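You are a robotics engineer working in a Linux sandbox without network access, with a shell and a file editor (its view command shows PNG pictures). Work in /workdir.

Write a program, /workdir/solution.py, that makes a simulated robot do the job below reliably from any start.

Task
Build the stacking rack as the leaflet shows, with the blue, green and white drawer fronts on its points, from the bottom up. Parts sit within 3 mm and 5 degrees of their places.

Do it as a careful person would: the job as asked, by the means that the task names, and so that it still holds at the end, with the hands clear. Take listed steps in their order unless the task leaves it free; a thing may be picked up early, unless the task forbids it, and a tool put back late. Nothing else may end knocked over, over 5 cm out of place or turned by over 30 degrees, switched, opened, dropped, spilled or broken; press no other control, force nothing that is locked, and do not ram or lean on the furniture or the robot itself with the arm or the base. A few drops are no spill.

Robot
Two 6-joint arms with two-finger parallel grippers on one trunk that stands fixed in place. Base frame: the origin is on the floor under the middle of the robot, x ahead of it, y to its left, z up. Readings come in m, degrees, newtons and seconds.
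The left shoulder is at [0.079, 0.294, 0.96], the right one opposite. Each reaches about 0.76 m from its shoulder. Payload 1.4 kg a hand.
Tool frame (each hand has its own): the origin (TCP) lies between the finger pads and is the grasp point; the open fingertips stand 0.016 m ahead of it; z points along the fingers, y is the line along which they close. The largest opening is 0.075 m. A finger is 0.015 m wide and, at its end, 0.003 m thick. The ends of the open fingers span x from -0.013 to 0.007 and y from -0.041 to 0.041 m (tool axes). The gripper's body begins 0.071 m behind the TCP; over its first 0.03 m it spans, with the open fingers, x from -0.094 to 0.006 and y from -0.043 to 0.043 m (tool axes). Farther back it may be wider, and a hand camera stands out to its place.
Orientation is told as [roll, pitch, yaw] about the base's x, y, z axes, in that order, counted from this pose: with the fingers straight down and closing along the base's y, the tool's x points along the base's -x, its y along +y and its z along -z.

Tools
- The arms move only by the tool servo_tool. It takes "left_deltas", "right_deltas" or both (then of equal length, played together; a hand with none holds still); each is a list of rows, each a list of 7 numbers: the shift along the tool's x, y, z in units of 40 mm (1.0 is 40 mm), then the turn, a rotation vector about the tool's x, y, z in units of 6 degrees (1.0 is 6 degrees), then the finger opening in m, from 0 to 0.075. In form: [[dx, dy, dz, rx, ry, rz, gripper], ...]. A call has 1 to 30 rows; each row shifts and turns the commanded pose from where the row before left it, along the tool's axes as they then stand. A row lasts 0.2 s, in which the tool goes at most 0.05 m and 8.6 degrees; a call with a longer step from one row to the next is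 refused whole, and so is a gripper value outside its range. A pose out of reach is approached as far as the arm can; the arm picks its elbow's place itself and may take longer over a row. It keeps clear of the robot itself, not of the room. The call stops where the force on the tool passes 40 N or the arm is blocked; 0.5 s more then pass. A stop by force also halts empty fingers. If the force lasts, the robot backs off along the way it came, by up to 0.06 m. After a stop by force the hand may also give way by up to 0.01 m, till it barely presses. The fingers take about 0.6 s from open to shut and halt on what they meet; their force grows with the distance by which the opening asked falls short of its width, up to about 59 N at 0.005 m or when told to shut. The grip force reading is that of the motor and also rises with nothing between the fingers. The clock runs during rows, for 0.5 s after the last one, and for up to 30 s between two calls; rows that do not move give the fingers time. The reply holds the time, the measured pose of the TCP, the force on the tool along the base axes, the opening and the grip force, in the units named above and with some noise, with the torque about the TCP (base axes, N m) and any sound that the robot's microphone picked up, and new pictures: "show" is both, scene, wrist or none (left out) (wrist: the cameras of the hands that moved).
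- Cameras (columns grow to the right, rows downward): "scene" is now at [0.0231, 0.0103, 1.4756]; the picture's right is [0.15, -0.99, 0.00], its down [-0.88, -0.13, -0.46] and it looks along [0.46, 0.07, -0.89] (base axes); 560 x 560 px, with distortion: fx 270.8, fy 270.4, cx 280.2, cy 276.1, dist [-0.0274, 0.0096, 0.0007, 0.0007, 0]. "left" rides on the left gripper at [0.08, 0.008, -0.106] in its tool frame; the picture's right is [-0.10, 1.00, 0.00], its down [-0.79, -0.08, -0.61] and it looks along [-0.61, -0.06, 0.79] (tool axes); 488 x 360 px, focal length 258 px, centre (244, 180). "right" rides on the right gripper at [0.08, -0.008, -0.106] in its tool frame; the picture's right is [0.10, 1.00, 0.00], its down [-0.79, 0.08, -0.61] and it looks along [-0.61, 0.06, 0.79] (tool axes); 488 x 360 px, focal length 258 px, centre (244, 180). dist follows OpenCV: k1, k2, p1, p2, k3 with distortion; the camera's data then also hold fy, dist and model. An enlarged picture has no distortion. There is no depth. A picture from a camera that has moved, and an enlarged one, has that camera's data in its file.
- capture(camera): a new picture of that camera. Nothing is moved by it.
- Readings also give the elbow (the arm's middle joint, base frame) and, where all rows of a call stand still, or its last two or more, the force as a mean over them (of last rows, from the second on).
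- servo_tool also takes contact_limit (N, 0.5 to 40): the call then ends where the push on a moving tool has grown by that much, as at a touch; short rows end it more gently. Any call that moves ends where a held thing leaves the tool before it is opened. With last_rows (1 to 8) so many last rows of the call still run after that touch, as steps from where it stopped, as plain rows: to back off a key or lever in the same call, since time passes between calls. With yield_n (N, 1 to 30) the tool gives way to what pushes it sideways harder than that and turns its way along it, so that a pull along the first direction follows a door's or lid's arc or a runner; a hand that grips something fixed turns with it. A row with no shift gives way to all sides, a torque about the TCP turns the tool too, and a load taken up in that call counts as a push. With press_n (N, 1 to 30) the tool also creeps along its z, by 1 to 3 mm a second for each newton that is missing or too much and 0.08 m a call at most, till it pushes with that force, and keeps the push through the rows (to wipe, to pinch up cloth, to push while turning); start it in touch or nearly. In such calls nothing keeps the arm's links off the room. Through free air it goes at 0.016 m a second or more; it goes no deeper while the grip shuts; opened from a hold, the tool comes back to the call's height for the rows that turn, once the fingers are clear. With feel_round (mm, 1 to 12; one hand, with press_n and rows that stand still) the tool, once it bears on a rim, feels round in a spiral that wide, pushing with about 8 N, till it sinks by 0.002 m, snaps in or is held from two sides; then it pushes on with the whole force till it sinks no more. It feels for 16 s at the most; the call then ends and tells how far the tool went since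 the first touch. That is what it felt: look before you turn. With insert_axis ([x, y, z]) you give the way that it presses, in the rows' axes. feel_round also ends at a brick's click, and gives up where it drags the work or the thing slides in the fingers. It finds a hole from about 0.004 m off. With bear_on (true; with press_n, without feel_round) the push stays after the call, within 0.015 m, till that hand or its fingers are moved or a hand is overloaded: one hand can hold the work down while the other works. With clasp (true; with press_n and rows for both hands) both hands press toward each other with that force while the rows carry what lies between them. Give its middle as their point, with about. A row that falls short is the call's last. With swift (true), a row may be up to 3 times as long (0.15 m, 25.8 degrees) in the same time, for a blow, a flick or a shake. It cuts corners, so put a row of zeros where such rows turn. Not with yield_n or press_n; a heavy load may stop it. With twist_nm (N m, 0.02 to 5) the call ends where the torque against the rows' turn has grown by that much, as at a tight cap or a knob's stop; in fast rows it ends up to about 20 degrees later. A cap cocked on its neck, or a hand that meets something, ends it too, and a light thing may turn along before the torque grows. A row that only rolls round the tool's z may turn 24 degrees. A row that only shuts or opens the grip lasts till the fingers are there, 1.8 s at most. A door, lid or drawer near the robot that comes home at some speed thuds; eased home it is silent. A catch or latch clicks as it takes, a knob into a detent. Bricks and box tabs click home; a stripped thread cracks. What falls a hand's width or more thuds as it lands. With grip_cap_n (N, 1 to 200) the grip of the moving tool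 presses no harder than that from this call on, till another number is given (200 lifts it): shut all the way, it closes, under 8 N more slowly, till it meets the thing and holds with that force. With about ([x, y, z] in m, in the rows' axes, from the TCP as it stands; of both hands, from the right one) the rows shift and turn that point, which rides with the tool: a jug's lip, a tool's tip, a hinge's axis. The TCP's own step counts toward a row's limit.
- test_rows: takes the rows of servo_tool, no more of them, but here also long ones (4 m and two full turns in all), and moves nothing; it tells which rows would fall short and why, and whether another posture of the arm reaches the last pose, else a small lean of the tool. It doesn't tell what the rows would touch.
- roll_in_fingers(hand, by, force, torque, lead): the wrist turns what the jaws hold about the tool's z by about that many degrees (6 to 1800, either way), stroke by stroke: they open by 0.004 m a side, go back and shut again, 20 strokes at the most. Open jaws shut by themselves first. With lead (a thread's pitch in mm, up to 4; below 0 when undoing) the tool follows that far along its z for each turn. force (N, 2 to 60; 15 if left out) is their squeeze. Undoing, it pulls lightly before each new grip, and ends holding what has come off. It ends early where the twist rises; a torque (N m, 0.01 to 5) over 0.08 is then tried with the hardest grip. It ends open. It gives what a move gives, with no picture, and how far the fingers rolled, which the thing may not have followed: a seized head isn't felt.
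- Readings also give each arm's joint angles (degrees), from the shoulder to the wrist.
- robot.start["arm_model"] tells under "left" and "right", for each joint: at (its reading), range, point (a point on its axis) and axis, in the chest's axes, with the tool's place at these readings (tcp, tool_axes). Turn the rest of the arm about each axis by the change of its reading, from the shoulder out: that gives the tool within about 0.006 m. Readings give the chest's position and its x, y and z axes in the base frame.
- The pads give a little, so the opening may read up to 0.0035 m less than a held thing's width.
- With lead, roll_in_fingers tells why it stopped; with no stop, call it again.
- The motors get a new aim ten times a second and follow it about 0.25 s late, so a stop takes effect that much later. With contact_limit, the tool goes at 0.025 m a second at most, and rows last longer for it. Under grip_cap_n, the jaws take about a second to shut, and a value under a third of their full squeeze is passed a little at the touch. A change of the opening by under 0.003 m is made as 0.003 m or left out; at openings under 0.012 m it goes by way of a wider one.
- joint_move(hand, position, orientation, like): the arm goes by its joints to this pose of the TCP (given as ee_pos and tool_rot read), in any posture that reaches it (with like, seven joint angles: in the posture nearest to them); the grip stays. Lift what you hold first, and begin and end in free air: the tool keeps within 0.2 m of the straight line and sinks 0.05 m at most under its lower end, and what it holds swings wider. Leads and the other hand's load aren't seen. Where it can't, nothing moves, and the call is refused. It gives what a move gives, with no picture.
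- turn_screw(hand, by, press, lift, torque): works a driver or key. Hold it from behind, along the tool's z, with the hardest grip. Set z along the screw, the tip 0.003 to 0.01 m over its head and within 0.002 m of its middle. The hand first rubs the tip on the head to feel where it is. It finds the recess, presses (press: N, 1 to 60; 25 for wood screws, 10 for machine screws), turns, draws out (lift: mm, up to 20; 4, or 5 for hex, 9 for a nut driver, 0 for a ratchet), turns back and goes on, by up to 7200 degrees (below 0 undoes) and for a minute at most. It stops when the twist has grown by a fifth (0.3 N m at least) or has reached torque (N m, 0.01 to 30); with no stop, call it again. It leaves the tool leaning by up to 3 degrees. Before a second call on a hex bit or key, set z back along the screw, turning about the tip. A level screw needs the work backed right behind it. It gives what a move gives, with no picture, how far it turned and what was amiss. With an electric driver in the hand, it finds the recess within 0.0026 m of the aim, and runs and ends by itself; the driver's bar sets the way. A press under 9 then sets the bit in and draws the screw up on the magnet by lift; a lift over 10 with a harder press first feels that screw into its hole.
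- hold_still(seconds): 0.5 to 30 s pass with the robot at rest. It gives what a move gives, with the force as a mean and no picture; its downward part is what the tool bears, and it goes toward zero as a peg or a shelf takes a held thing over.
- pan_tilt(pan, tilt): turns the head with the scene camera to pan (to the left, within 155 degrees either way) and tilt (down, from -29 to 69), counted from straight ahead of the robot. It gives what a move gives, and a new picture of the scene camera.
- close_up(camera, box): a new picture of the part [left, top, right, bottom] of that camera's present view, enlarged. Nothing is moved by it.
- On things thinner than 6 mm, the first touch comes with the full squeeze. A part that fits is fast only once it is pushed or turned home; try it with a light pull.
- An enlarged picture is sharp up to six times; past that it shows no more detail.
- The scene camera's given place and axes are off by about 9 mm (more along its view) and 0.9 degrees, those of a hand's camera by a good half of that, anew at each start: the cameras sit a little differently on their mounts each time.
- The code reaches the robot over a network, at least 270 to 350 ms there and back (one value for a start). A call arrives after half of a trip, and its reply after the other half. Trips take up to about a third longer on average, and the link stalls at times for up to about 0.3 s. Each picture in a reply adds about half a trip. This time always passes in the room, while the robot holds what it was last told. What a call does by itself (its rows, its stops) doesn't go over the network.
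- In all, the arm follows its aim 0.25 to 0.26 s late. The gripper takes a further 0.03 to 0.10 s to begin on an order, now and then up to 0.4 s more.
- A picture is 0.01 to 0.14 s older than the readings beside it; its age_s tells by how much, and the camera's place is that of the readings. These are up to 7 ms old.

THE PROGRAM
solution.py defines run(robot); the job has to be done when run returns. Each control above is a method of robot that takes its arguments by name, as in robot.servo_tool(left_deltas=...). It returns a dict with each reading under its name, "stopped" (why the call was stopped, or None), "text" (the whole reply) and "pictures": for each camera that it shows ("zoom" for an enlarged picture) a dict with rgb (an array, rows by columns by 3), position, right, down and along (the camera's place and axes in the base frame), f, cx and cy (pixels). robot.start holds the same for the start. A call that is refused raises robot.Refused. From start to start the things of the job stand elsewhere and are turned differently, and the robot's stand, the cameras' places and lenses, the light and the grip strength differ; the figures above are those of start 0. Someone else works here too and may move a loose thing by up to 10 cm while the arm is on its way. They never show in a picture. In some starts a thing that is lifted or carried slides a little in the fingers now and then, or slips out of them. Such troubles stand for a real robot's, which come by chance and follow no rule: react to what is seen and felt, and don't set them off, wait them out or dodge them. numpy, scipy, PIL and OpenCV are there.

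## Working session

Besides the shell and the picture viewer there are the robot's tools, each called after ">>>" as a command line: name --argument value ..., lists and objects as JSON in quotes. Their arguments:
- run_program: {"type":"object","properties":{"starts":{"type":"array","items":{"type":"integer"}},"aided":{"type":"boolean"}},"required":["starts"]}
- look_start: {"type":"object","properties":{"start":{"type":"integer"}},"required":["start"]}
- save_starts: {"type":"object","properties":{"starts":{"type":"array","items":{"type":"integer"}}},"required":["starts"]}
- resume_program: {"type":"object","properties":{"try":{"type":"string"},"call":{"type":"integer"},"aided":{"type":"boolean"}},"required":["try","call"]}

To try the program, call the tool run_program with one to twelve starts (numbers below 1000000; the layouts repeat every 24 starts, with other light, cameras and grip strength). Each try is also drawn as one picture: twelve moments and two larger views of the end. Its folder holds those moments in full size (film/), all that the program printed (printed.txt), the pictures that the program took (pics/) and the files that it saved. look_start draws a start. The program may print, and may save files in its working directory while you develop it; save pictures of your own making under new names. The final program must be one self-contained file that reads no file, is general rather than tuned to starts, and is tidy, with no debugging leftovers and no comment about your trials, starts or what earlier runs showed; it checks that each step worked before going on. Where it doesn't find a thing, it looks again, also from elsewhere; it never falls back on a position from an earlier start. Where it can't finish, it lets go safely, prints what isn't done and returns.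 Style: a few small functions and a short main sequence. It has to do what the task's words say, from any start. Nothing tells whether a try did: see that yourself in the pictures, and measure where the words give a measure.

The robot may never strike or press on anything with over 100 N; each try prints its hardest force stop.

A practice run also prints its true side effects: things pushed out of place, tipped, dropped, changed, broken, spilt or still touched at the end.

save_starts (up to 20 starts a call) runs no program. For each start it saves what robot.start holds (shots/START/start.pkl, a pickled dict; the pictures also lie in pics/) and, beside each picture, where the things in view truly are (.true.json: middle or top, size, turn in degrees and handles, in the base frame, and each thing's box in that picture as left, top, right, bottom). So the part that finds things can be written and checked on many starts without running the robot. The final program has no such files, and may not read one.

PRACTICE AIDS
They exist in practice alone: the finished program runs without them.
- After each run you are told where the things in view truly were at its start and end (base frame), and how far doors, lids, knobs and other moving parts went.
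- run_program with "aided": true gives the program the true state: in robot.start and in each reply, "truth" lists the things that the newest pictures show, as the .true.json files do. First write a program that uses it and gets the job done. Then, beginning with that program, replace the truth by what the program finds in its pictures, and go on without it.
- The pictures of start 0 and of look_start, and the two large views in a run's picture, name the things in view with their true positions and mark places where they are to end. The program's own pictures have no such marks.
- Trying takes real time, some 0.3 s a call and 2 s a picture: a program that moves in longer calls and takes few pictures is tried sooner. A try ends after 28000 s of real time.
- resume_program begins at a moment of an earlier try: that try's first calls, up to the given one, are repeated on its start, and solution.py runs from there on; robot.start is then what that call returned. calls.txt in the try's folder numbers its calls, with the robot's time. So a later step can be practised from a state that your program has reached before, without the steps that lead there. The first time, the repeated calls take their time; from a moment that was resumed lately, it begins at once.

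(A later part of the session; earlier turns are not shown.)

```bash
cd /workdir; cat src/d_vision.py src/e_world.py src/f_survey.py
```

```text
# ---------------------------------------------------------------- matching edges

class View:
    """A pinhole picture and the frame of the camera that took it."""

    def __init__(self, picture, camera):
        self.rgb, self.camera, self.f = np.ascontiguousarray(picture['rgb']), camera, picture['f']
        self.centre = np.array([picture['cx'], picture['cy']]) - 0.5
        self.size = np.array(self.rgb.shape[1::-1])
        mix = np.array([[1, 1, 1], [3, 0, -3], [-2, 4, -2]], np.float32) / (3 * np.median(self.rgb[::4, ::4]))
        self.colour = cv2.transform(self.rgb.astype(np.float32), mix.astype(np.float32))
        self.faint, self.gaps = self.find_edges()

    def find_edges(self):
        """The contrast that counts as an edge, and for eight directions the way to the nearest one."""
        smooth = cv2.GaussianBlur(self.colour, (0, 0), 0.8)
        dx, dy = (cv2.Sobel(smooth, -1, *order, scale=1 / 8) for order in ((1, 0), (0, 1)))
        xx, yy, xy = (np.einsum('ijk,ijk->ij', a, b) for a, b in ((dx, dx), (dy, dy), (dx, dy)))
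        strength, angle = np.sqrt(xx + yy), np.arctan2(2 * xy, xx - yy) / 2
        faint = max(0.012, 2.2 * float(np.percentile(strength[::3, ::3][strength[::3, ::3] > 0], 35)))
        gradient = [(np.minimum(strength / faint, 200) * 100 * f(angle)).astype(np.int16) for f in (np.cos, np.sin)]
        ridge = cv2.Canny(*gradient, 100, 160, L2gradient=True) > 0
        gaps = []
        for direction in np.arange(8) * np.pi / 8:
            along = ridge.copy()
            along[ridge] = np.abs(np.cos(angle[ridge] - direction)) > 0.92
            gap = cv2.distanceTransform((~along).astype(np.uint8), cv2.DIST_L2, 3)
            gaps.append(np.minimum(4 * gap, 255).astype(np.uint8))
        return faint, np.array(gaps)

    def project(self, local):
        """Pixels of points that are given in the camera's axes."""
        return local[..., :2] / np.maximum(local[..., 2:], 1e-3) * self.f + self.centre

    def shows(self, pixels, border=4):
        return ((pixels > border) & (pixels < self.size - 1 - border)).all(-1)

    def outline(self, part, pose, solids, balls):
        """Points and tangents, in the part's axes, of its edges that this view should show."""
        eye = self.camera.pose()
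        points, tangents, normal_a, normal_b, radius = np.split(part.shape.edges, [3, 6, 9, 12], 1)
        sight = (invert(pose) @ eye)[:3, 3] - points
        points = points + radius * unit(np.cross(tangents, sight))
        widths = np.array([(n * sight).sum(1) for n in (normal_a, normal_b)]) * self.f * 10 * MM / norm(sight) ** 2
        keep = ((widths.max(0) > 2) | (radius[:, 0] != 0)) & ~((widths > 0.4) & (widths < 2)).any(0)
        keep &= norm(np.cross(tangents, unit(sight))) > 0.3
        world = apply(pose, points)
        keep &= self.shows(self.project(apply(invert(eye), world)))
        keep[keep] = ~solids.hide(eye[:3, 3], world[keep])
        if keep.any() and len(balls):
            rays, offsets = world[keep] - eye[:3, 3], balls[:, :3] - eye[:3, 3]
            nearest = np.clip(rays @ offsets.T / norm(rays)[:, None] ** 2, 0, 1)
            keep[keep] = (norm(nearest[..., None] * rays[:, None] - offsets) > balls[:, 3] + 2 * MM).all(1)
        return points[keep], tangents[keep]

    def linearise(self, pose, points, tangents):
        """Pixels, edge normals, and how a small motion of the pose moves the pixels."""
        relative = invert(self.camera.pose()) @ pose
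        local = apply(relative, points)
        lens = np.zeros((len(points), 2, 3))
        lens[:, 0, 0] = lens[:, 1, 1] = 1
        lens[:, :, 2] = -local[:, :2] / local[:, 2:]
        lens = lens * (self.f / local[:, 2, None, None]) @ relative[:3, :3]
        normals = unit(np.einsum('ijk,ik->ij', lens, tangents))[:, ::-1] * [1, -1]
        return self.project(local), normals, np.concatenate([lens, np.cross(points[:, None], lens)], 2)

    def search(self, pose, points, tangents, cov):
        """The motion of the pose, within the covariance, that best lays the points on edges."""
        every = 1 + len(points) // 120
        pixels, normals, slopes = self.linearise(pose, points[::every], tangents[::every])
        root = np.linalg.cholesky(cov + 1e-14 * np.eye(6))
        slopes = slopes @ root
        gram = np.einsum('ijk,ijl->kl', slopes, slopes) / len(slopes)
        reach = np.sqrt(np.trace(gram))
        if reach < 1.0:
            return np.zeros(6)
        directions = np.round(np.arctan2(normals[:, 1], normals[:, 0]) / np.pi * 8).astype(int) % 8
        random = np.random.default_rng(0)
        tries = random.standard_normal((int(np.clip(200 * reach, 300, 3000)), 6)) * 1.2
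        tries[0] = 0
        for blur in np.geomspace(max(reach / 3, 1.2), 1.0, 2 + int(1.5 * np.log2(reach))):
            moved = (pixels + 0.5).astype(np.float32) + (tries @ slopes.reshape(-1, 6).T).reshape(len(tries), -1, 2)
            u, v = (np.clip(moved[..., i], 0, self.size[i] - 1).astype(np.int32) for i in (0, 1))
            closeness = np.exp(-0.5 * (np.arange(256) / 4 / blur) ** 2)
            scores = closeness[self.gaps[directions, v, u]].mean(1) - 0.004 * norm(tries) ** 2
            best = tries[np.argsort(-scores)[:20]]
            scatter = np.linalg.cholesky(np.linalg.inv(4 * np.eye(6) + 4 * gram / blur ** 2))
            tries = np.r_[best, np.repeat(best, 20, 0) + random.standard_normal((400, 6)) @ scatter.T]
        return root @ best[0]

    def nearest_edges(self, pixels, normals, reach):
        """For each pixel, the way along its normal to the best edge; NaN where there is none."""
        steps = np.arange(-reach - 2.5, reach + 2.6, 0.5)
        spots = (pixels[:, None, None] + steps[:, None, None] * normals[:, None, None]
                 + np.array([-1.2, 0, 1.2])[:, None] * (normals[:, ::-1] * [1, -1])[:, None, None])
        spots = spots.reshape(len(pixels), -1, 2).astype(np.float32)
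        profile = cv2.remap(self.colour, spots, None, cv2.INTER_LINEAR, borderMode=cv2.BORDER_REPLICATE)
        profile = profile.reshape(len(pixels), len(steps), 3, 3).mean(2)
        slope = 2 * norm(gaussian_filter1d(profile, 1.4, axis=1, order=1))
        before, here, after = slope[:, :-2], slope[:, 1:-1], slope[:, 2:]
        peaks = (here > before) & (here >= after) & (here > self.faint) & (np.abs(steps[1:-1]) <= reach)
        ways = steps[1:-1] + 0.25 * (before - after) / np.minimum(before - 2 * here + after, -1e-9)
        best = (peaks * here * np.exp(-(steps[1:-1] / reach) ** 2)).argmax(1)
        return np.where(peaks.any(1), ways[np.arange(len(pixels)), best], np.nan)

    def fit(self, pose, points, tangents, cov, search_cov):
        """Fits the pose to the picture: the share of points on edges, the motion, and its evidence."""
        step = self.search(pose, points, tangents, search_cov)
        for reach, tolerance in ((3, 1.0), (2, 0.6), (2, 0.5)):
            pixels, normals, slopes = self.linearise(pose @ from_step(step), points, tangents)
            misses = self.nearest_edges(pixels, normals, reach)
            matched = np.isfinite(misses)
            slopes = np.einsum('ij,ijk->ik', normals, slopes)[matched]
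            wanted = misses[matched] + slopes @ step
            noise = (0.25 ** 2 + (norm(slopes[:, :3]) * 0.15 * MM) ** 2) * max(3, matched.sum() / 12)
            for _ in range(3):
                weights = 1 / noise / (1 + ((wanted - slopes @ step) / tolerance) ** 2)
                information, pull = (slopes.T * weights) @ slopes, (slopes.T * weights) @ wanted
                step = cov @ np.linalg.solve(np.eye(6) + information @ cov, pull)
        share = np.exp(-0.5 * (wanted - slopes @ step) ** 2).sum() / len(points)
        return share, step, information, pull


# ---------------------------------------------------------------- the table and what is on it

FRONTS = ['blue front', 'green front', 'white front']
STOCK = ['base', *FRONTS, *['tie'] * 2, *['rail'] * 6, *['post'] * 8]
NO_BALLS = np.zeros((0, 4))
CELL = 3 * MM
GRID = np.stack(np.meshgrid(np.arange(0.12, 1.05, CELL), np.arange(-0.75, 1.1, CELL), indexing='ij'), -1)


def cells(points):
    """Index of the grid cells under the points."""
    index = np.round((points[..., :2] - GRID[0, 0]) / CELL).astype(int)
    return tuple(np.moveaxis(np.clip(index, 0, np.array(GRID.shape[:2]) - 1), -1, 0))


class World:
    """The parts, and the work of keeping their poses in step with the pictures."""

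    def __init__(self):
        self.belief = Belief()
        self.table = Frame(self.belief, None, shift(z=0.74), spread(0, 0, 10, 0, 0, 0))
        self.parts = [Part(self.table, name) for name in STOCK]
        self.base = self.parts[0]
        self.inland = self.leeway = np.ones(GRID.shape[:2], np.float32)

    def known(self, *but):
        return [part for part in self.parts if part.found and part not in but]

    def loose(self, *but):
        return [part for part in self.known(self.base, *but) if not part.fitted]

    def solids(self, *but):
        return Solids(part.placed() for part in self.known(*but))

    def clearance(self, balls, solids):
        """The gap around each ball: to the table, to the solids, and to tall strange things."""
        centres, radii = balls[..., :3], balls[..., 3]
        height = centres[..., 2] - self.table.pose()[2, 3]
        strange = np.hypot(self.leeway[cells(centres)] - 8 * MM, np.maximum(height - 0.35, 0))
        return np.minimum(np.minimum(height, strange), solids.distance(centres, 0.07)) - radii

    def relation(self, view, part):
        """Jacobian and covariance of the part's pose as the camera sees it."""
        jacobian = adjoint(invert(part.pose())) @ (part.jacobian() - view.camera.jacobian())
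        return jacobian, jacobian @ self.belief.cov @ jacobian.T

    def register(self, view, outlines):
        """Aligns the camera roughly with all the given parts at once."""
        lead = max(outlines, key=lambda part: len(outlines[part][0]))
        moves = {part: invert(lead.pose()) @ part.pose() for part in outlines}
        points = np.concatenate([apply(moves[part], outlines[part][0]) for part in outlines])
        tangents = np.concatenate([outlines[part][1] @ moves[part][:3, :3].T for part in outlines])
        jacobian, cov = self.relation(view, lead)
        slopes = view.linearise(lead.pose(), points, tangents)[2]
        gram = np.einsum('ijk,ijl->kl', slopes, slopes) / len(slopes)
        if np.trace(gram @ cov) > 4 ** 2:
            self.belief.fuse(jacobian, gram, gram @ view.search(lead.pose(), points, tangents, cov))

    def align(self, view, part, outline, doubt=None, near=False):
        """Fits one part; with a doubt, it is also sought farther off. Gives the share that matched."""
        jacobian, cov = self.relation(view, part)
        share, _, information, pull = view.fit(part.pose(), *outline, cov, spread(2, 2, 2, 1, 1, 1) if near else cov)
        if doubt is not None:
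            wide = view.fit(part.pose(), *outline, cov + doubt, cov + doubt)
            if wide[0] > max(share + 0.12, 0.45):
                self.belief.loosen(part, doubt)
                share, _, information, pull = wide
        if share > 0.4:
            self.belief.fuse(jacobian, information, pull)
        return share

    def observe(self, view, balls=NO_BALLS, doubts=(), limit=0.5):
        """Updates everything from one picture. Gives the matched share of each part in sight."""
        def outlines(parts):
            solids = self.solids()
            drawn = {part: view.outline(part, part.pose(), solids, balls) for part in parts}
            return {part: outline for part, outline in drawn.items() if len(outline[0]) >= 14}

        near = [part for part in self.known() if norm((part.pose() - view.camera.pose())[:3, 3]) < limit]
        resting = outlines(part for part in near if part.parent in (self.table, self.base))
        if resting:
            self.register(view, resting)
        seen = outlines(near)
        order = sorted(seen, key=lambda part: (part in doubts, -len(seen[part][0])))
        shares = {part: self.align(view, part, seen[part], dict(doubts).get(part)) for part in order}
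        for part, share in shares.items():
            part.misses = 0 if share > 0.45 else part.misses + (share < 0.3 and len(seen[part][0]) >= 40)
        return shares


# ---------------------------------------------------------------- finding things from above

WOOD, STEEL = (0.55, -0.07, 0.05), (0.45, -0.45, -0.01)
# Tint against the table (light, red over blue, green); length, width and height of that face; poses.
LOOKS = {
    'base': [(WOOD, (230, 176, 20), [np.eye(4)])],
    'blue front': [((-0.05, -0.89, -0.03), (240, 90, 18), [np.eye(4)])],
    'green front': [((0.52, -0.38, 0.10), (240, 90, 18), [np.eye(4)])],
    'white front': [((0.90, -0.42, 0.01), (240, 90, 18), [np.eye(4)])],
    'tie': [((0.28, 0.40, -0.16), (200, 25, 12), [np.eye(4)])],
    'rail': [(WOOD, (158, 26, 12), [np.eye(4)])],
    'post': [(STEEL, (20, 20, 62), [np.eye(4)])],
}


def top_view(view, height):
    """The picture laid on a level plane, as tints against the table; NaN outside the picture."""
    local = apply(invert(view.camera.pose()), np.dstack([GRID, np.full(GRID.shape[:2], height)]).reshape(-1, 3))
    pixels = view.project(local).reshape(GRID.shape).astype(np.float32)
    light = np.log(cv2.remap(cv2.GaussianBlur(view.rgb, (0, 0), 0.8), pixels, None, cv2.INTER_LINEAR) + np.float32(1))
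    tints = light @ np.array([[1 / 3, 1, -0.5], [1 / 3, 0, 1], [1 / 3, -1, -0.5]], np.float32)
    tints[~view.shows(pixels)] = np.nan
    middle = tints[(np.abs(GRID - [0.55, 0.15]) < [0.25, 0.55]).all(-1)]
    return tints - np.nanmedian(middle[middle[:, 1] >= np.nanpercentile(middle[:, 1], 25)], 0)


def likeness(tints, tint):
    return np.nan_to_num(np.exp(-0.5 * norm((tints - np.float32(tint)) / np.float32([0.2, 0.15, 0.06])) ** 4 / 2))


def patches(likely, length, width):
    """Places and headings at which a patch of that size stands out, the clearest first."""
    half = np.array([length, width]) * MM / 2 / CELL
    steps = np.arange(-int(norm(half + 3)), int(norm(half + 3)) + 1)
    offsets = np.stack(np.meshgrid(steps, steps, indexing='ij'), -1)
    best, headings = np.zeros_like(likely), np.zeros_like(likely)
    for heading in np.arange(0, 180, 4 if length > width else 180) * DEG:
        beyond = np.abs(offsets @ turn(2, heading)[:2, :2]) - half
        beyond = beyond.max(-1) if length > width else norm(offsets) - half[0]
        inside, rim = beyond < 0, (beyond > 0.8) & (beyond < 3)
        score = cv2.filter2D(likely, -1, (inside / inside.sum() - rim / rim.sum()).astype(np.float32))
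        headings[score > best] = heading
        best = np.maximum(best, score)
    while best.max() > 0.3:
        cell = np.unravel_index(best.argmax(), best.shape)
        place = shift(*GRID[cell]) @ turn(2, headings[cell])
        yield place
        best[(np.abs((GRID - GRID[cell]) @ place[:2, :2]) < np.maximum(half * CELL * 0.8, 0.012)).all(-1)] = 0


def detect(world, view, name, balls=NO_BALLS):
    """Seeks the missing parts of that name by their colour, and takes those whose edges fit."""
    missing = [part for part in world.parts if part.name == name and not part.found]
    for tint, (length, width, height), rests in LOOKS[name]:
        if not missing:
            return
        top = world.table.pose()[2, 3]
        likely = likeness(top_view(view, top + height * MM), tint) * (world.inland > 0) * (world.leeway > 0.03)
        for place in itertools.islice(patches(likely, length, width), 24):
            part, solids, place = missing[0], world.solids(), world.table.pose() @ place
            if solids.distance(apply(place, np.array([[0, 0, 4 * MM]])), 0.1)[0] < 0:
                continue
            fits = [try_pose(world, view, part, place, rest, balls) for rest in rests]
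            share, pose = max(fits, key=lambda fit: fit[0])
            if share > 0.55:
                part.attach(world.table, pose, spread(20, 20, 0.1, 0.05, 0.05, 5), place)
                missing.pop(0).found = True
                world.align(view, part, view.outline(part, pose, world.solids(), balls), near=True)
                if not missing:
                    return


def try_pose(world, view, part, place, rest, balls):
    """How well the part fits at about that place, and where exactly."""
    pose = place @ rest
    part.attach(world.table, pose, spread(4, 4, 0.1, 0.05, 0.05, 3), place)
    solids = Solids(other.placed() for other in [part, *world.known()])
    outline = view.outline(part, pose, solids, balls)
    if len(outline[0]) < 30:
        return 0.0, pose
    cov = part.carry(spread(4, 4, 0.1, 0.05, 0.05, 3), place)
    share, step = view.fit(pose, *outline, world.relation(view, part)[1], cov)[:2]
    step = adjoint(rest) @ step
    return share, place @ shift(*step[:2]) @ turn(2, step[5]) @ rest


def first_line(mask):
    """The straight line on which most rows of the mask begin."""
    rows = np.flatnonzero(mask.any(1))[::3]
    return np.poly1d(siegelslopes(mask[rows].argmax(1), rows)[:2])


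def map_table(world, view):
    """Maps how far each spot is from the table's edges and from tall things that are not parts."""
    top = world.table.pose()[2, 3]
    light, red, green = np.moveaxis(np.nan_to_num(top_view(view, top), nan=9), -1, 0)
    bare = (np.abs(light + 0.1) < 0.45) & (np.abs(red) < 0.2) & (np.abs(green) < 0.08)
    points = np.dstack([GRID, np.full(GRID.shape[:2], top + MM)]).reshape(-1, 3)
    covered = world.solids().hide(view.camera.pose()[:3, 3], points).reshape(bare.shape)
    usual = bare | (cv2.dilate(covered.astype(np.uint8), np.ones((7, 7))) > 0)
    wide = cv2.morphologyEx(cv2.medianBlur(usual.astype(np.uint8), 5), cv2.MORPH_OPEN, np.ones((25, 25)))
    labels = cv2.connectedComponents(wide)[1]
    wide = labels == labels[cells(world.base.pose()[:3, 3])]
    rows = slice(cells(np.array([0.7, 0]))[0])
    row, column = np.indices(wide.shape)
    table = ((row > first_line(wide.T)(column)) & (column > first_line(wide[rows])(row))
             & (column[:, ::-1] > first_line(wide[rows, ::-1])(row))).astype(np.uint8)
    strange = cv2.morphologyEx(cv2.medianBlur(table & ~usual, 5), cv2.MORPH_OPEN, np.ones((13, 13)))
    world.inland = cv2.distanceTransform(table, cv2.DIST_L2, 5) * CELL
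    world.leeway = cv2.distanceTransform(1 - strange, cv2.DIST_L2, 5).clip(0, 100) * CELL


def head_view(robot, world, camera=None):
    """One sharp picture of the table, pieced together from enlarged pictures of the head camera."""
    tiles = [robot.close_up(camera='scene', box=[u, v, u + 190, v + 190])['pictures']['zoom']
             for v in (90, 275) for u in (0, 185, 370)]
    f, middle = tiles[1]['f'], np.array([900.0, 600.0])
    rgb = np.zeros((1200, 1800, 3), np.uint8)
    for tile in tiles:
        scale = f / tile['f']
        warp = np.c_[scale * np.eye(2), middle - 0.5 - scale * (np.array([tile['cx'], tile['cy']]) - 0.5)]
        cv2.warpAffine(tile['rgb'], warp, rgb.shape[1::-1], rgb, cv2.INTER_LINEAR, cv2.BORDER_TRANSPARENT)
    camera = camera or Frame(world.belief, None, camera_pose(tiles[1]), spread(9, 9, 15, 1, 1, 1))
    return View(dict(rgb=rgb, f=f, cx=middle[0], cy=middle[1]), camera)


def camera_pose(picture):
    pose = shift(*picture['position'])
    pose[:3, :3] = Rotation.from_matrix(np.stack([picture[key] for key in ('right', 'down', 'along')], 1)).as_matrix()
    return pose
```

```bash
cd /workdir; cat src/g_arm.py src/h_plan.py
```

```text
# ---------------------------------------------------------------- the arms

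STIFFNESS = np.array([80, 80, 80, 10, 10, 10.0])            # N m a radian
SHAKE = np.outer([0.8, -0.62, 0.46, -0.32, 0.2, -0.1, 0], [1, 0, 0, 0, 1, 1]) * DEG  # frees joints from friction
DRIFT = np.diag((np.array([0.15, 0.15, 0.2, 0.25, 0.25, 0.25]) * DEG) ** 2)
CRUISE = 0.11                                               # over the table; clears a standing post
WEIGHTS = {'front': 2.6, 'post': 0.6, 'rail': 0.25, 'tie': 0.3, 'base': 0.0}  # N


def ball_row(a, b, radius):
    """Balls that fill the space between two centres (mm)."""
    count = 1 + int(np.ceil(norm(np.subtract(b, a)) / (1.4 * radius)))
    return np.c_[np.linspace(a, b, count), np.full(count, radius)] * MM


FINGER = np.concatenate([ball_row((6.5 - r, r, z), (back + r, r, z), r) for z, back, r in (
    (14.3, -6.5, 1.7), (10.5, -10, 2.2), (5.5, -14, 2.9), (-1, -19, 3.7), (-9, -26, 4.9), (-19, -36, 6.5),
    (-32, -52, 9.5), (-50, -92, 14))])
HAND = np.concatenate([*(ball_row((-6, y, -77), (-85, y, -77), 14) for y in (-33, -11, 11, 33)),
                       ball_row((-44, 0, -110), (-44, 0, -175), 30), ball_row((-85, -15, -97), (-85, 15, -97), 15),
                       ball_row((-5, 0, -122), (65, 0, -122), 9), ball_row((86, -8, -122), (86, 8, -122), 15)])
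LINKS = {2: ball_row((0, 0, 0), (0, 0, 252), 38),
         3: np.r_[ball_row((-45, 0, 74), (-80, 0, 74), 32), ball_row((-45, 0, 30), (-45, 0, 30), 35)]}


def place_balls(poses, balls):
    centres = apply(poses, balls[:, :3])
    return np.concatenate([centres, np.broadcast_to(balls[:, 3:], centres.shape[:-1] + (1,))], -1)


def hand_balls(opening):
    finger = FINGER + [0, opening / 2, 0, 0]
    return np.r_[finger, finger * [1, -1, 1, 1], HAND]


class Arm:
    """One arm: where its tool truly is, and how to bring it somewhere.

    Joint angles are those of the readings; poses are true ones.
    """

    def __init__(self, robot, world, side):
        self.robot, self.world, self.side, self.held = robot, world, side, None
        belief, start = world.belief, robot.start
        self.linkage = Linkage(start['arm_model'][side], np.array(start['chest position']))
        self.root = Frame(belief, None, np.eye(4), spread(2, 2, 2, 0.1, 0.1, 0.1))
        self.offset, self.drift = Angles(belief, np.eye(6) * (2.5 * DEG) ** 2), Angles(belief, DRIFT)
        self.aim = self.reading(start)
        self.q, self.width = self.linkage.inverse(self.aim), start[side + '_grip_width']
        self.opening, self.lag = self.width, np.zeros(6)
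        mount = invert(self.aim) @ camera_pose(start['pictures'][side])
        self.camera = Frame(belief, self, mount, spread(4, 4, 5, 0.7, 0.7, 0.7))
        self.home = np.array([90 if side == 'left' else -90, 0, 80, 80, 0, 0]) * DEG

    def reading(self, reply):
        pose = shift(*reply[self.side + '_ee_pos'])
        pose[:3, :3] = Rotation.from_euler('xyz', reply[self.side + '_tool_rot'], degrees=True).as_matrix()
        return pose @ turn(1, np.pi)

    def true(self, q):
        return q + self.offset.value + self.drift.value

    def pose(self, q=None):
        return self.root.pose() @ self.linkage.forward(self.true(self.q if q is None else q))

    def jacobian(self):
        out = self.root.jacobian()
        out[:, self.offset.slot] = out[:, self.drift.slot] = adjoint(self.root.pose()) @ self.linkage.screws(self.true(self.q))
        return out

    def joints(self, poses):
        return self.linkage.inverse(invert(self.root.pose()) @ poses) - self.true(0)

    def room(self, q):
        """The angle that is left to the nearest joint limit, or to a nearly straight elbow."""
        straight = np.minimum(q, self.true(q))[..., 2] - self.linkage.bend - 10 * DEG
        return np.minimum(np.minimum(q - self.linkage.low, self.linkage.high - q).min(-1), straight)

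    def allowed(self, q, margin):
        return np.clip(q, self.linkage.low + margin + 8 * DEG * np.eye(6)[2], self.linkage.high - margin)

    def balls(self, q, opening, load=NO_BALLS):
        """The space that the arm takes up, with a load that is given in the tool's axes."""
        frames = [self.root.pose() @ frame for frame in self.linkage.frames(self.true(q))]
        return np.concatenate([place_balls(frames[-1], np.r_[hand_balls(opening), load]),
                               *(place_balls(frames[link], balls) for link, balls in LINKS.items())], -2)

    def space(self, q, opening):
        """The arm's balls, each with a margin that grows with its distance from the fingers."""
        balls = self.balls(q, opening)
        far = norm(balls[..., :3] - self.pose(q)[..., None, :3, 3])
        balls[..., 3] += np.clip(0.06 * far - 2 * MM, 0, 0.012)
        return balls

    def droop(self, q):
        """How far the held part's weight bends each joint."""
        if not self.held:
            return np.zeros(6)
        force, centre = WEIGHTS[self.held.kind] * Z, (self.pose(q) @ self.held.local)[:3, 3]
        return self.linkage.screws(self.true(q)).T @ np.r_[force, np.cross(centre, force)] / STIFFNESS

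    def drive(self, path, opening=None, rest=1, show=False):
        """Follows joint angles row by row, making up for lag and load. Gives the reply."""
        self.opening = np.clip(self.opening if opening is None else opening, 0, 0.075)
        rows = []
        for q in path:
            aim = self.linkage.forward(self.allowed(q + self.lag + self.droop(q), 0.3 * DEG))
            while norm(to_step(invert(self.aim) @ aim)) > 1e-6:
                step = to_step(invert(self.aim) @ aim)
                step /= np.ceil(max(norm(step[:3]) / 0.048, norm(step[3:]) / (8.3 * DEG)))
                rows.append([*(step[:3] / 0.04), *(step[3:] / (6 * DEG)), self.opening])
                self.aim = self.aim @ from_step(step)
        rows += [[0, 0, 0, 0, 0, 0, self.opening]] * max(rest, not rows)
        for first in range(0, len(rows), 30):
            deltas = {self.side + '_deltas': np.array(rows[first:first + 30], float).tolist()}
            reply = self.robot.servo_tool(**deltas, show='wrist' if show and first + 30 >= len(rows) else 'none')
            self.sense(reply)
            if reply['stopped']:
                self.regain(reply)
                raise Trouble(f"the {self.side} arm was stopped: {reply['stopped']}")
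        return reply

    def sense(self, reply):
        q = self.linkage.inverse(self.reading(reply))
        keep = np.exp(-np.abs(q - self.q).max() / (30 * DEG) - 0.01)
        self.drift.value *= keep
        self.world.belief.loosen(self.drift, (1 - keep ** 2) * DRIFT, keep)
        self.q, self.width = q, reply[self.side + '_grip_width']

    def regain(self, reply):
        """After a stop the robot's aim is unknown, so it is set to where the tool stands."""
        self.aim = self.reading(reply)
        self.sense(self.robot.joint_move(hand=self.side, position=reply[self.side + '_ee_pos'],
                                         orientation=reply[self.side + '_tool_rot']))

    def line(self, goal, step):
        """Joint angles that take the tool straight to the goal."""
        start = self.pose()
        way = to_step(invert(start) @ goal)
        count = int(np.ceil(max(norm(way[:3]) / step, norm(way[3:]) / (4 * DEG), 1e-6)))
        return self.joints(np.array([start @ from_step(way * (i + 1) / count) for i in range(count)]))

    def sweep(self, a, b, step=0.035):
        """Joint angles that lead evenly from one posture to another."""
        poses = self.linkage.forward(np.linspace(a, b, 6))
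        steps = np.array([to_step(invert(one) @ other) for one, other in zip(poses, poses[1:])])
        count = int(np.ceil(5 * max(norm(steps[:, :3]).max(), 0.3 * norm(steps[:, 3:]).max(), 1e-6) / step))
        return np.linspace(a, b, count + 1)[1:]

    def route(self, goal, opening):
        """A path to the goal's joint angles that keeps clear of everything."""
        solids, load = self.world.solids(self.held), NO_BALLS
        if self.held:
            load = apply(self.held.local, self.held.shape.edges[::3, :3])
            load = np.c_[load, np.full(len(load), MM)]
        ends = self.pose(np.array([self.q, goal]))[:, :3, 3]

        @functools.cache
        def blocked(a, b):
            path = self.sweep(a, b, 0.015)
            away = norm(self.pose(path)[:, None, :3, 3] - ends).min(1)
            gaps = self.world.clearance(self.balls(path, opening, load), solids).min(1)
            return (gaps < np.minimum(0.022, 0.35 * away - 2 * MM)).any()

        def stations(q):
            out = turn(2, q[0])[:3, 0]
            moves = np.array([up * Z - back * out for up in (0, 0.03, 0.06, 0.1, 0.15, 0.21) for back in (0, 0.06, 0.14)])
            found = np.r_[[q], self.allowed(self.joints(shift(*moves[1:].T) @ self.pose(q)), 3 * DEG)]
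            balls = self.balls(found, opening, load)
            low = np.maximum(self.world.table.pose()[2, 3] + CRUISE - (balls[..., 2] - balls[..., 3]).min(1), 0)
            return zip(norm(moves) + 5 * low * (norm(ends[0, :2] - ends[1, :2]) > 0.06), found)

        for (_, a), (_, b) in sorted(itertools.product(stations(self.q), stations(goal)), key=lambda ab: ab[0][0] + ab[1][0]):
            if not any(blocked(tuple(one), tuple(other)) for one, other in ((self.q, a), (b, goal), (a, b))):
                return np.concatenate([self.sweep(self.q, a), self.sweep(a, b), self.sweep(b, goal)])
        raise Trouble(f'the {self.side} arm has no clear path')

    def travel(self, goal, opening=None, show=False):
        widest = max(self.width, opening or 0)
        return self.drive(self.route(goal, widest), opening, rest=2, show=show)

    def hover(self, goal, learning):
        """Comes down on the goal from just above it, and learns by how much the joints lag."""
        down = self.joints(shift(z=np.linspace(8 * MM, 0, len(SHAKE))) @ goal)
        reply = self.drive(np.r_[self.line(shift(z=8 * MM) @ goal, 0.025), down + SHAKE], show=True)
        self.lag = np.clip(self.lag + learning * (down[-1] - self.q), -3 * DEG, 3 * DEG)
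        return reply

    def plumb(self, goal, start, end, step, show=False):
        """Moves upright between two heights over the goal."""
        heights = np.linspace(start, end, 1 + int(np.ceil(abs(end - start) / step)))[1:]
        return self.drive(self.joints(shift(z=heights) @ goal), show=show)

    def rise(self, height):
        """Goes straight up, slowly at first, as far as the joints allow."""
        heights = np.r_[3, 6, 10, 15, 21, 28, np.arange(40, 200, 15)] * MM
        path = self.joints(shift(z=heights[heights <= height + MM]) @ self.pose())
        return self.drive(self.allowed(path, 2 * DEG), rest=2, show=True)

    def grip(self, opening, show=False):
        return self.drive([], opening, rest=3, show=show)

    def look(self, reply, doubts=(), limit=0.5):
        """Brings the world up to date with the hand camera's picture in the reply."""
        view = View(reply['pictures'][self.side], self.camera)
        balls = place_balls(self.pose(), np.r_[hand_balls(self.width)[:2 * len(FINGER) + 24]])
        return self.world.observe(view, balls, doubts, limit)


# ---------------------------------------------------------------- grips

GAPE = 14 * MM      # how much wider than a part the fingers open
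ASIDE = 4.0         # the cost of having to put a part aside; an easy grip costs about 0.3


class Grips:
    """Ways to hold a kind of part, as tool poses in its axes.

    A grip may come in askew, from its entry pose; the jaws then swing the part square.
    """

    def __init__(self, kind, symmetry, rows):
        self.shape, self.turns = SHAPES[kind], turn(2, np.arange(symmetry) * 2 * np.pi / symmetry)
        own = Solids([(self.shape, np.eye(4))])
        rows = [row for row in rows if (own.distance(apply(row[0], HAND[:, :3]), 0.05) > HAND[:, 3] + 5 * MM).all()]
        self.poses, self.swings, self.widths, self.spans, self.costs = (np.array(column) for column in zip(*rows))
        self.entries = self.swings[:, -1] @ self.poses


def grip_row(x, y, floor, heading, pitch, width, cost=0.0, by_tip=False, skew=0):
    """A grip at (x, y) with the fingertips at the floor's height; by_tip puts the tips there, not the TCP."""
    tool = turn(1, np.pi - pitch * DEG)
    tips = apply(tool, np.array([[6.5, 0, 16], [-5, 0, 16], [0, 0, 16]]))
    lead = by_tip * tips[0 if pitch > 15 else 2, 0]
    pose = shift(x * MM, y * MM, (floor - tips[:, 2].min()) * MM) @ turn(2, heading * DEG) @ shift(-lead * MM) @ tool
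    swing = shift(x * MM) @ turn(2, np.linspace(0, skew, 4) * DEG) @ shift(-x * MM)
    span = width / np.cos(skew * DEG) + 30 * abs(np.tan(skew * DEG))
    return pose, swing, width * MM, span * MM, cost + 0.6 * ((pitch - 15) / 40) ** 2 + abs(skew) / 30


PITCHES = (-40, -25, -10, 0, 10, 18, 26, 34, 42, 48, 54)
GRIPS = {
    'base': Grips('base', 2, [grip_row(x, y, 24, heading, pitch, 10) for x, y in PINS[:2]
                              for heading in range(0, 360, 20) for pitch in (0, 15, 30, 42, 50)]),
    'rail': Grips('rail', 2, [*(grip_row(x, 0, 3, 0, pitch, 26, (x / 50) ** 2, True)
                                for x in (-68, -45, -20, 0, 20, 45) for pitch in PITCHES),
                              *(grip_row(x, 0, 3, 0, pitch, 26, (x / 50) ** 2, True, skew)
                                for x in (-58, -30, 0) for pitch in PITCHES[5:-1] for skew in (-35, -20, 20, 35))]),
    'tie': Grips('tie', 2, [grip_row(x, 0, 5.5, 0, pitch, 25, ((x + 10) / 45) ** 2, True)
                            for x in (-70, -45, -20, 5, 30) for pitch in PITCHES]),
    'post': Grips('post', 24, [grip_row(0, 0, 35, 0, pitch, 22) for pitch in PITCHES]),
    'front': Grips('front', 2, [grip_row(0, 0, 22, heading, pitch, 22)
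                                for heading in range(0, 180, 15) for pitch in PITCHES[2:]]),
}
RAKES = Grips('tie', 2, [grip_row(-72, 0, 3, 0, pitch, 25, 0, True) for pitch in PITCHES[5:]])
PRESSES = Grips('tie', 2, [grip_row(x, 0, 12, heading, pitch, 0, abs(x) / 30, True)
                           for x in (0, -20) for heading in range(0, 180, 30) for pitch in PITCHES[3:-1]])


class Scene:
    """What has to be kept clear of: fixed things, and parts that can be put aside at a cost."""

    def __init__(self, world, fixed, movable=()):
        self.world, self.placed, self.fixed = world, fixed, Solids(fixed)
        self.movable = {part: Solids([part.placed()]) for part in movable}

    def gaps(self, balls):
        return {part: solids.distance(balls[..., :3], 0.07) - balls[..., 3] for part, solids in self.movable.items()}

    def blockers(self, balls):
        return [part for part, gaps in self.gaps(balls).items() if gaps.min() <= 0]

    def arm_cost(self, balls):
        """A cost for each set of balls that grows as things come near; infinite if a fixed thing is in the way."""
        def nearness(gaps):
            cost = 12 * (balls[..., 3] * np.exp(-np.abs(gaps) / (5 * MM))).sum(-1)
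            return np.where(gaps.min(-1) > 0, np.minimum(cost, ASIDE - 1), np.inf)

        return (nearness(self.world.clearance(balls, self.fixed))
                + sum(np.minimum(nearness(gaps), ASIDE) for gaps in self.gaps(balls).values()))

    def ground_cost(self, balls):
        """The same for a part that slides over the table."""
        edge = np.minimum(self.world.inland[cells(balls)], self.world.leeway[cells(balls)])
        free = (np.minimum(edge, self.fixed.distance(balls[..., :3], 0.07)) > balls[..., 3]).all(-1)
        return np.where(free, 0, np.inf) + sum(ASIDE * (gaps.min(-1) <= 0) for gaps in self.gaps(balls).values())


def ground(shape, poses, margin):
    """Balls that cover the ground under a run of poses."""
    balls = place_balls(poses, shape.ground + [0, 0, 0, margin])
    return balls.reshape(balls.shape[:-3] + (-1, 4))


def posture_cost(arm, tools, rise):
    """Joint angles for the tool poses, and a cost that grows near the limits, there or the rise higher."""
    q = arm.joints(tools)
    room = np.minimum(arm.room(q), arm.room(arm.joints(shift(z=rise) @ tools)) + 2 * DEG)
    return q, np.where(room > 4 * DEG, 2 * np.exp(-np.abs(room) / (6 * DEG)), np.inf)


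def grip_costs(arms, grips, pose, scene=None, taking=False, useful=None, rise=0.02, gape=GAPE):
    """How awkward each arm, turn of the part and grip is at the pose; infinite where it can't be."""
    poses = pose[..., None, :, :] @ grips.turns
    costs = np.full(pose.shape[:-2] + (len(arms), len(grips.turns), len(grips.poses)), np.inf)
    for i, arm in enumerate(arms):
        chosen = np.flatnonzero(np.isfinite(grips.costs if useful is None else useful[i]))
        tools = poses[..., None, :, :] @ (grips.entries if taking else grips.poses)[chosen]
        q, cost = posture_cost(arm, tools, rise)
        openings = (grips.spans if taking else grips.widths)[chosen] + gape
        for opening in np.unique(openings) if scene else ():
            these = np.isfinite(cost) & (openings == opening)
            if these.any():
                cost[these] += scene.arm_cost(arm.space(q[these], opening))
        costs[..., i, :, :][..., chosen] = cost + taking * grips.costs[chosen]
    askew = grips.spans > grips.widths
    if scene and taking and askew.any():
        costs[..., askew] += scene.ground_cost(ground(grips.shape, poses[:, None, None] @ grips.swings[askew, 1:], 5 * MM))
    return costs


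def cheapest(costs):
    return np.unravel_index(np.argmin(costs), costs.shape)


# ---------------------------------------------------------------- the leaflet

class Step:
    """One part's seat in the base's axes; the last depth to it is on pins, the last drop it slides by itself."""

    def __init__(self, name, x, y, z, heading=0, depth=0, drop=0, gape=GAPE):
        self.name, self.kind = name, name.split()[-1]
        self.seat = shift(x * MM, y * MM, z * MM) @ turn(2, heading * DEG)
        self.depth, self.drop, self.gape = depth * MM, drop * MM, gape
        self.part = None


def leaflet():
    """The steps in the leaflet's order, in groups whose own order is free."""
    groups = []
    for front, z in zip(FRONTS, (20, 94, 168)):
        groups.append([Step('rail', x, 0, z, 90, 28) for x in (-85, 85)])
        groups.append([Step(front, 0, 0, z + 22)])
        groups.append([Step('post', x, y, z + 12, 0, 16) for x, y in PINS])
    groups[-1] = [Step('tie', 0, y, 180, 0, 16, 10, -2 * MM) for y in (-64, 64)]
    return groups


# ---------------------------------------------------------------- plans

class Hold:
    """One arm and one grip: the cheapest in a table of costs by arm, turn of the part and grip."""

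    def __init__(self, arms, grips, costs):
        self.side, twist, self.row = cheapest(costs)
        self.arm, self.grips, self.cost = arms[self.side], grips, costs.min()
        self.turn, self.width, self.span = grips.turns[twist], grips.widths[self.row], grips.spans[self.row]
        self.pose, self.entry = self.turn @ grips.poses[self.row], self.turn @ grips.entries[self.row]

    def only(self, costs):
        """The table with nothing left in it but this arm and grip."""
        kept = np.full_like(costs, np.inf)
        kept[self.side, :, self.row] = costs[self.side, :, self.row]
        return kept

    def space(self, poses, gape=GAPE):
        """What the arm takes up when it holds the part at the poses."""
        return self.arm.space(self.arm.joints(poses @ self.pose), self.width + gape).reshape(-1, 4)

    def entry_space(self, pose):
        """What the arm and the swinging part take up as the part is gripped."""
        swing = ground(self.grips.shape, pose @ self.turn @ self.grips.swings[self.row, 1:], 5 * MM)
        return np.r_[self.arm.space(self.arm.joints(pose @ self.entry), self.span + GAPE),
                     swing if self.span > self.width else NO_BALLS]


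def free_spots(world, shape, solids, avoid, random):
    """Poses on the table that are clear of the solids and of the balls to avoid, and the gap around each."""
    x, y, heading = random.uniform((0.2, -0.7, 0), (0.7, 0.95, np.pi), (8000, 3)).T
    spots = world.table.pose() @ shift(x, y) @ turn(2, heading)
    balls = place_balls(spots, shape.ground)
    edge = np.minimum(world.inland[cells(balls)], world.leeway[cells(balls)]) - 10 * MM
    gaps = (np.minimum(edge, solids.distance(balls[..., :3], 0.07)) - balls[..., 3]).min(1)
    top = world.table.pose()[2, 3] + shape.edges[:, 2].max()
    for ball in avoid[avoid[:, 2] - avoid[:, 3] < top + 10 * MM]:
        near = np.flatnonzero((gaps > 0) & (norm(spots[:, :2, 3] - ball[:2]) < 0.2))
        across = np.maximum(norm(balls[near, :, :2] - ball[:2]) - balls[near, :, 3], 0).min(1)
        gaps[near] = np.minimum(gaps[near], np.hypot(across, max(ball[2] - top, 0)) - ball[3] + 4 * MM)
    kept = np.flatnonzero(gaps > 12 * MM)[:500]
    return spots[kept], gaps[kept]


def slide(start, goals, shares):
    """Poses on the way over the table from the start to each goal, by the lesser turn."""
    angles = (bearing(goals[..., 0]) - bearing(start[:, 0]) + np.pi / 2) % np.pi - np.pi / 2
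    ways = (goals - start)[..., None, :2, 3] * shares[:, None]
    return shift(ways[..., 0], ways[..., 1]) @ start @ turn(2, angles[..., None] * shares)


def trail(pose, point, way, shares):
    """Poses through which a rail may swing as it is pulled along the way by one of its points."""
    tail = -np.sign(point) * pose[:3, 0]
    first = bearing(tail) - bearing(-way)
    lengths = norm(way) * shares / np.array([[0.11], [0.3]])
    angles = 2 * (np.arctan(np.tan(first / 2) * np.exp(-lengths)) - np.arctan(np.tan(first / 2)))
    return shift(*np.outer(way, shares)) @ pose @ shift(point) @ turn(2, angles) @ shift(-point)


def hook_pose(rail, point, heading):
    """A tie's pose, sloping down along the heading, with its far hole on the rail's point."""
    return upright(rail @ shift(point, 0, 16 * MM)) @ turn(2, heading) @ turn(1, 10 * DEG) @ shift(-85 * MM)
```

```bash
cd /workdir; cat src/i_hands.py
```

```text
# ---------------------------------------------------------------- taking and putting

NUDGED = spread(6, 6, 0.2, 0.1, 0.1, 4)
SLID = spread(6, 1.5, 6, 2, 7, 3)
RESTING = spread(1.5, 1.5, 0.1, 0.05, 0.05, 1.5)
UNSURE = spread(1, 1, 3, 1.5, 1.5, 0.7)
PINNED = spread(0.35, 0.35, 0.2, 0.15, 0.15, 0.2)
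DRAGGED = spread(12, 12, 0.1, 0.05, 0.05, 8)


def approach(arm, tool, height, opening=None):
    """Travels to a place well above the tool pose, and takes a picture there."""
    return arm.travel(arm.allowed(arm.joints(shift(z=height) @ tool), 3 * DEG), opening, show=True)


def check_place(arm, reply, part, doubt=NUDGED):
    """Looks at a part that is not held, and at everything else in sight."""
    if arm.look(reply, {part: part.carry(doubt, upright(part.pose()))}).get(part, 0) < 0.45:
        part.misses += 2
        raise Trouble(f'the {part.name} is not where it was expected')


def check_hold(arm, reply):
    """Looks at the held part, which may have slid, and at everything else in sight."""
    part = arm.held
    arm.world.belief.loosen(part, part.carry(spread(0.3, 0.05, 0.3, 0.05, 0.3, 0.1), arm.pose()))
    if arm.look(reply, {part: part.carry(SLID, arm.pose())}).get(part, 0) < 0.45 or arm.width < 3 * MM:
        raise Trouble(f'the {part.name} has slipped')


def reach_for(arm, part, entry, opening):
    """Brings the fingers down to the entry pose on the part."""
    def miss():
        return (arm.pose() - part.pose() @ entry)[:3, 3]

    check_place(arm, approach(arm, part.pose() @ entry, 0.07, opening), part)
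    for learning in (1.0, 0.6, 0.5, 0.5):
        check_place(arm, arm.hover(shift(z=0.022) @ part.pose() @ entry, learning), part)
        if norm(miss()[:2]) < 1.8 * MM and abs(miss()[2] - 0.022) < 3 * MM:
            break
    arm.plumb(part.pose() @ entry, 0.022, 0, 6 * MM)
    if miss()[2] > 1.5 * MM:
        arm.plumb(part.pose() @ entry, 0, -min(miss()[2], 5 * MM), 0.01)


def clasp(hold, part):
    """Shuts the fingers on the part. Gives its pose in the tool's axes."""
    arm = hold.arm
    reach_for(arm, part, hold.entry, hold.span + GAPE)
    sits = invert(arm.pose()) @ part.pose() @ hold.entry @ invert(hold.pose)
    sits[1, 3] = invert(hold.pose)[1, 3]
    arm.grip(0.0)
    if not hold.width - 5 * MM < arm.width < hold.width + 3 * MM:
        arm.grip(hold.span + GAPE)
        raise Trouble(f'the fingers missed the {part.name}')
    return sits


def take(hold, part):
    """Grips the part, lifts it, and checks how it sits in the fingers."""
    arm, sits = hold.arm, clasp(hold, part)
    part.attach(arm, arm.pose() @ sits, spread(2, 0.7, 2, 1, 1.5, 1.5), arm.pose())
    arm.held = part
    check_hold(arm, arm.rise(0.04))


def misfit(part, seat):
    """How far the part's ends are from the seat: sideways, and in height."""
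    half = 0.8 * part.shape.solids[0, 3]
    ends = np.array([[-half, 0, 0], [half, 0, 0]])
    misses = apply(part.pose(), ends) - apply(seat, ends)
    return norm(misses[:, :2]).max(), misses[:, 2].max()


def best_turn(arm, seat, rise, gape):
    """Of the held part's equal poses at the seat, the one that suits the arm best."""
    part, world = arm.held, arm.world
    turns = GRIPS[part.kind].turns
    tools = seat @ turns @ invert(part.local)
    q = arm.joints(tools)
    room = np.minimum(arm.room(q), arm.room(arm.joints(shift(z=rise) @ tools)) + 2 * DEG)
    costs = np.where(room > -2 * DEG, np.exp(-np.maximum(room, -2 * DEG) / (4 * DEG)) * 2, np.inf)
    gaps = world.clearance(arm.balls(q, arm.width + gape), world.solids(part))
    costs += np.where(gaps.min(1) > -2.5 * MM, np.exp(-np.maximum(gaps, 0) / (6 * MM)).mean(1) * 30, np.inf)
    if not np.isfinite(costs.min()):
        raise Trouble(f'the {part.name} cannot be brought to its place as it is held')
    return turns[costs.argmin()]


def put(arm, frame, seat, tolerance, depth=0.0, drop=0.0, gape=GAPE):
    """Lowers the held part onto a seat that is given in the frame's axes. Gives the seat as it was met."""
    part, above = arm.held, depth + 6 * MM
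    seat = seat @ best_turn(arm, shift(z=drop) @ frame.pose() @ seat, above - drop, gape)

    def tool():
        return frame.pose() @ seat @ invert(part.local)

    check_hold(arm, approach(arm, tool(), above + 0.03))
    for _ in range(5):
        for learning in (1.0, 0.6, 0.5, 0.4, 0.4):
            check_hold(arm, arm.hover(shift(z=above) @ tool(), learning))
            aside, height = misfit(part, frame.pose() @ seat)
            if aside < tolerance and abs(height - above) < 3 * MM:
                break
        check_hold(arm, arm.plumb(tool(), above, drop or -2.5 * MM, 3 * MM, show=True))
        if misfit(part, frame.pose() @ seat)[1] < max(depth - 6 * MM, drop + 2.5 * MM):
            return seat
        check_hold(arm, arm.rise(0.01))
    raise Trouble(f'the {part.name} does not go home')


def release(arm, frame, seat, cov, gape=GAPE):
    """Opens the fingers, draws them up, and looks for the part at the seat."""
    part = arm.held
    arm.grip(arm.width + max(gape + 2 * MM, 3.5 * MM))
    arm.held = None
    part.attach(frame, frame.pose() @ seat, cov, upright(frame.pose() @ seat))
    check_place(arm, arm.rise(0.055), part, 4 * cov)


def set_down(arm, spot):
    """Puts the held part on the table."""
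    table = arm.world.table
    release(arm, table, put(arm, table, invert(table.pose()) @ spot, 4 * MM), RESTING)


def press(hold, part, seat):
    """Pushes a part that hangs on its pins down to the seat, with shut fingers."""
    arm = hold.arm
    reach_for(arm, part, hold.entry, 0.0)
    arm.plumb(part.pose() @ hold.entry, 0, -misfit(part, seat)[1] - 12 * MM, 4 * MM)
    part.attach(part.parent, seat, UNSURE, seat)
    arm.rise(0.01)
    check_place(arm, arm.rise(0.055), part, 4 * UNSURE)


def drag(hold, part, goal):
    """Slides the part over the table. The joints give under the load, so the aim leads by as much."""
    arm, table, start = hold.arm, hold.arm.world.table, part.pose()
    sits = clasp(hold, part)
    way = norm((slide(start, goal, np.ones(1))[0] @ hold.pose - start @ hold.pose)[:3, 3]) + 0.02
    shares = np.r_[np.linspace(0, 1, 3 + int(way / (8 * MM))), 1, 1]
    path = arm.joints(slide(start, goal, shares) @ invert(sits))
    try:
        for a, b in zip(path, path[1:]):
            arm.drive(np.linspace(a, b, 3)[1:])
            arm.lag = np.clip(0.93 * arm.lag + 0.7 * (b - arm.q), -8 * DEG, 8 * DEG)
    finally:
        arm.lag = np.zeros(6)
        arm.drive([arm.q])
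        pose = arm.pose() @ sits
        pose = table.pose() @ shift(*pose[:2, 3]) @ turn(2, bearing(pose[:, 0]))
        part.attach(table, pose, DRAGGED, pose)
        arm.grip(hold.span + 2 * GAPE)
    check_place(arm, arm.rise(0.1), part, DRAGGED)


def pull(arm, rail, point, heading, way):
    """Hooks the held tie over one of the rail's points, and pulls the rail along the way."""
    table = arm.world.table
    put(arm, rail, invert(rail.pose()) @ hook_pose(rail.pose(), point, heading), 2 * MM, 6 * MM)
    tool, end = shift(z=-2.5 * MM) @ hook_pose(rail.pose(), point, heading) @ invert(arm.held.local), trail(rail.pose(), point, way, np.ones(1))[0, 0]
    arm.drive(arm.joints(shift(*np.outer(way, np.linspace(0, 1, 2 + int(norm(way) / (6 * MM))))) @ tool))
    rail.attach(table, end, spread(4, 4, 0.1, 0.05, 0.05, 15), upright(end @ shift(point)))
    check_place(arm, arm.rise(0.055), rail)
```

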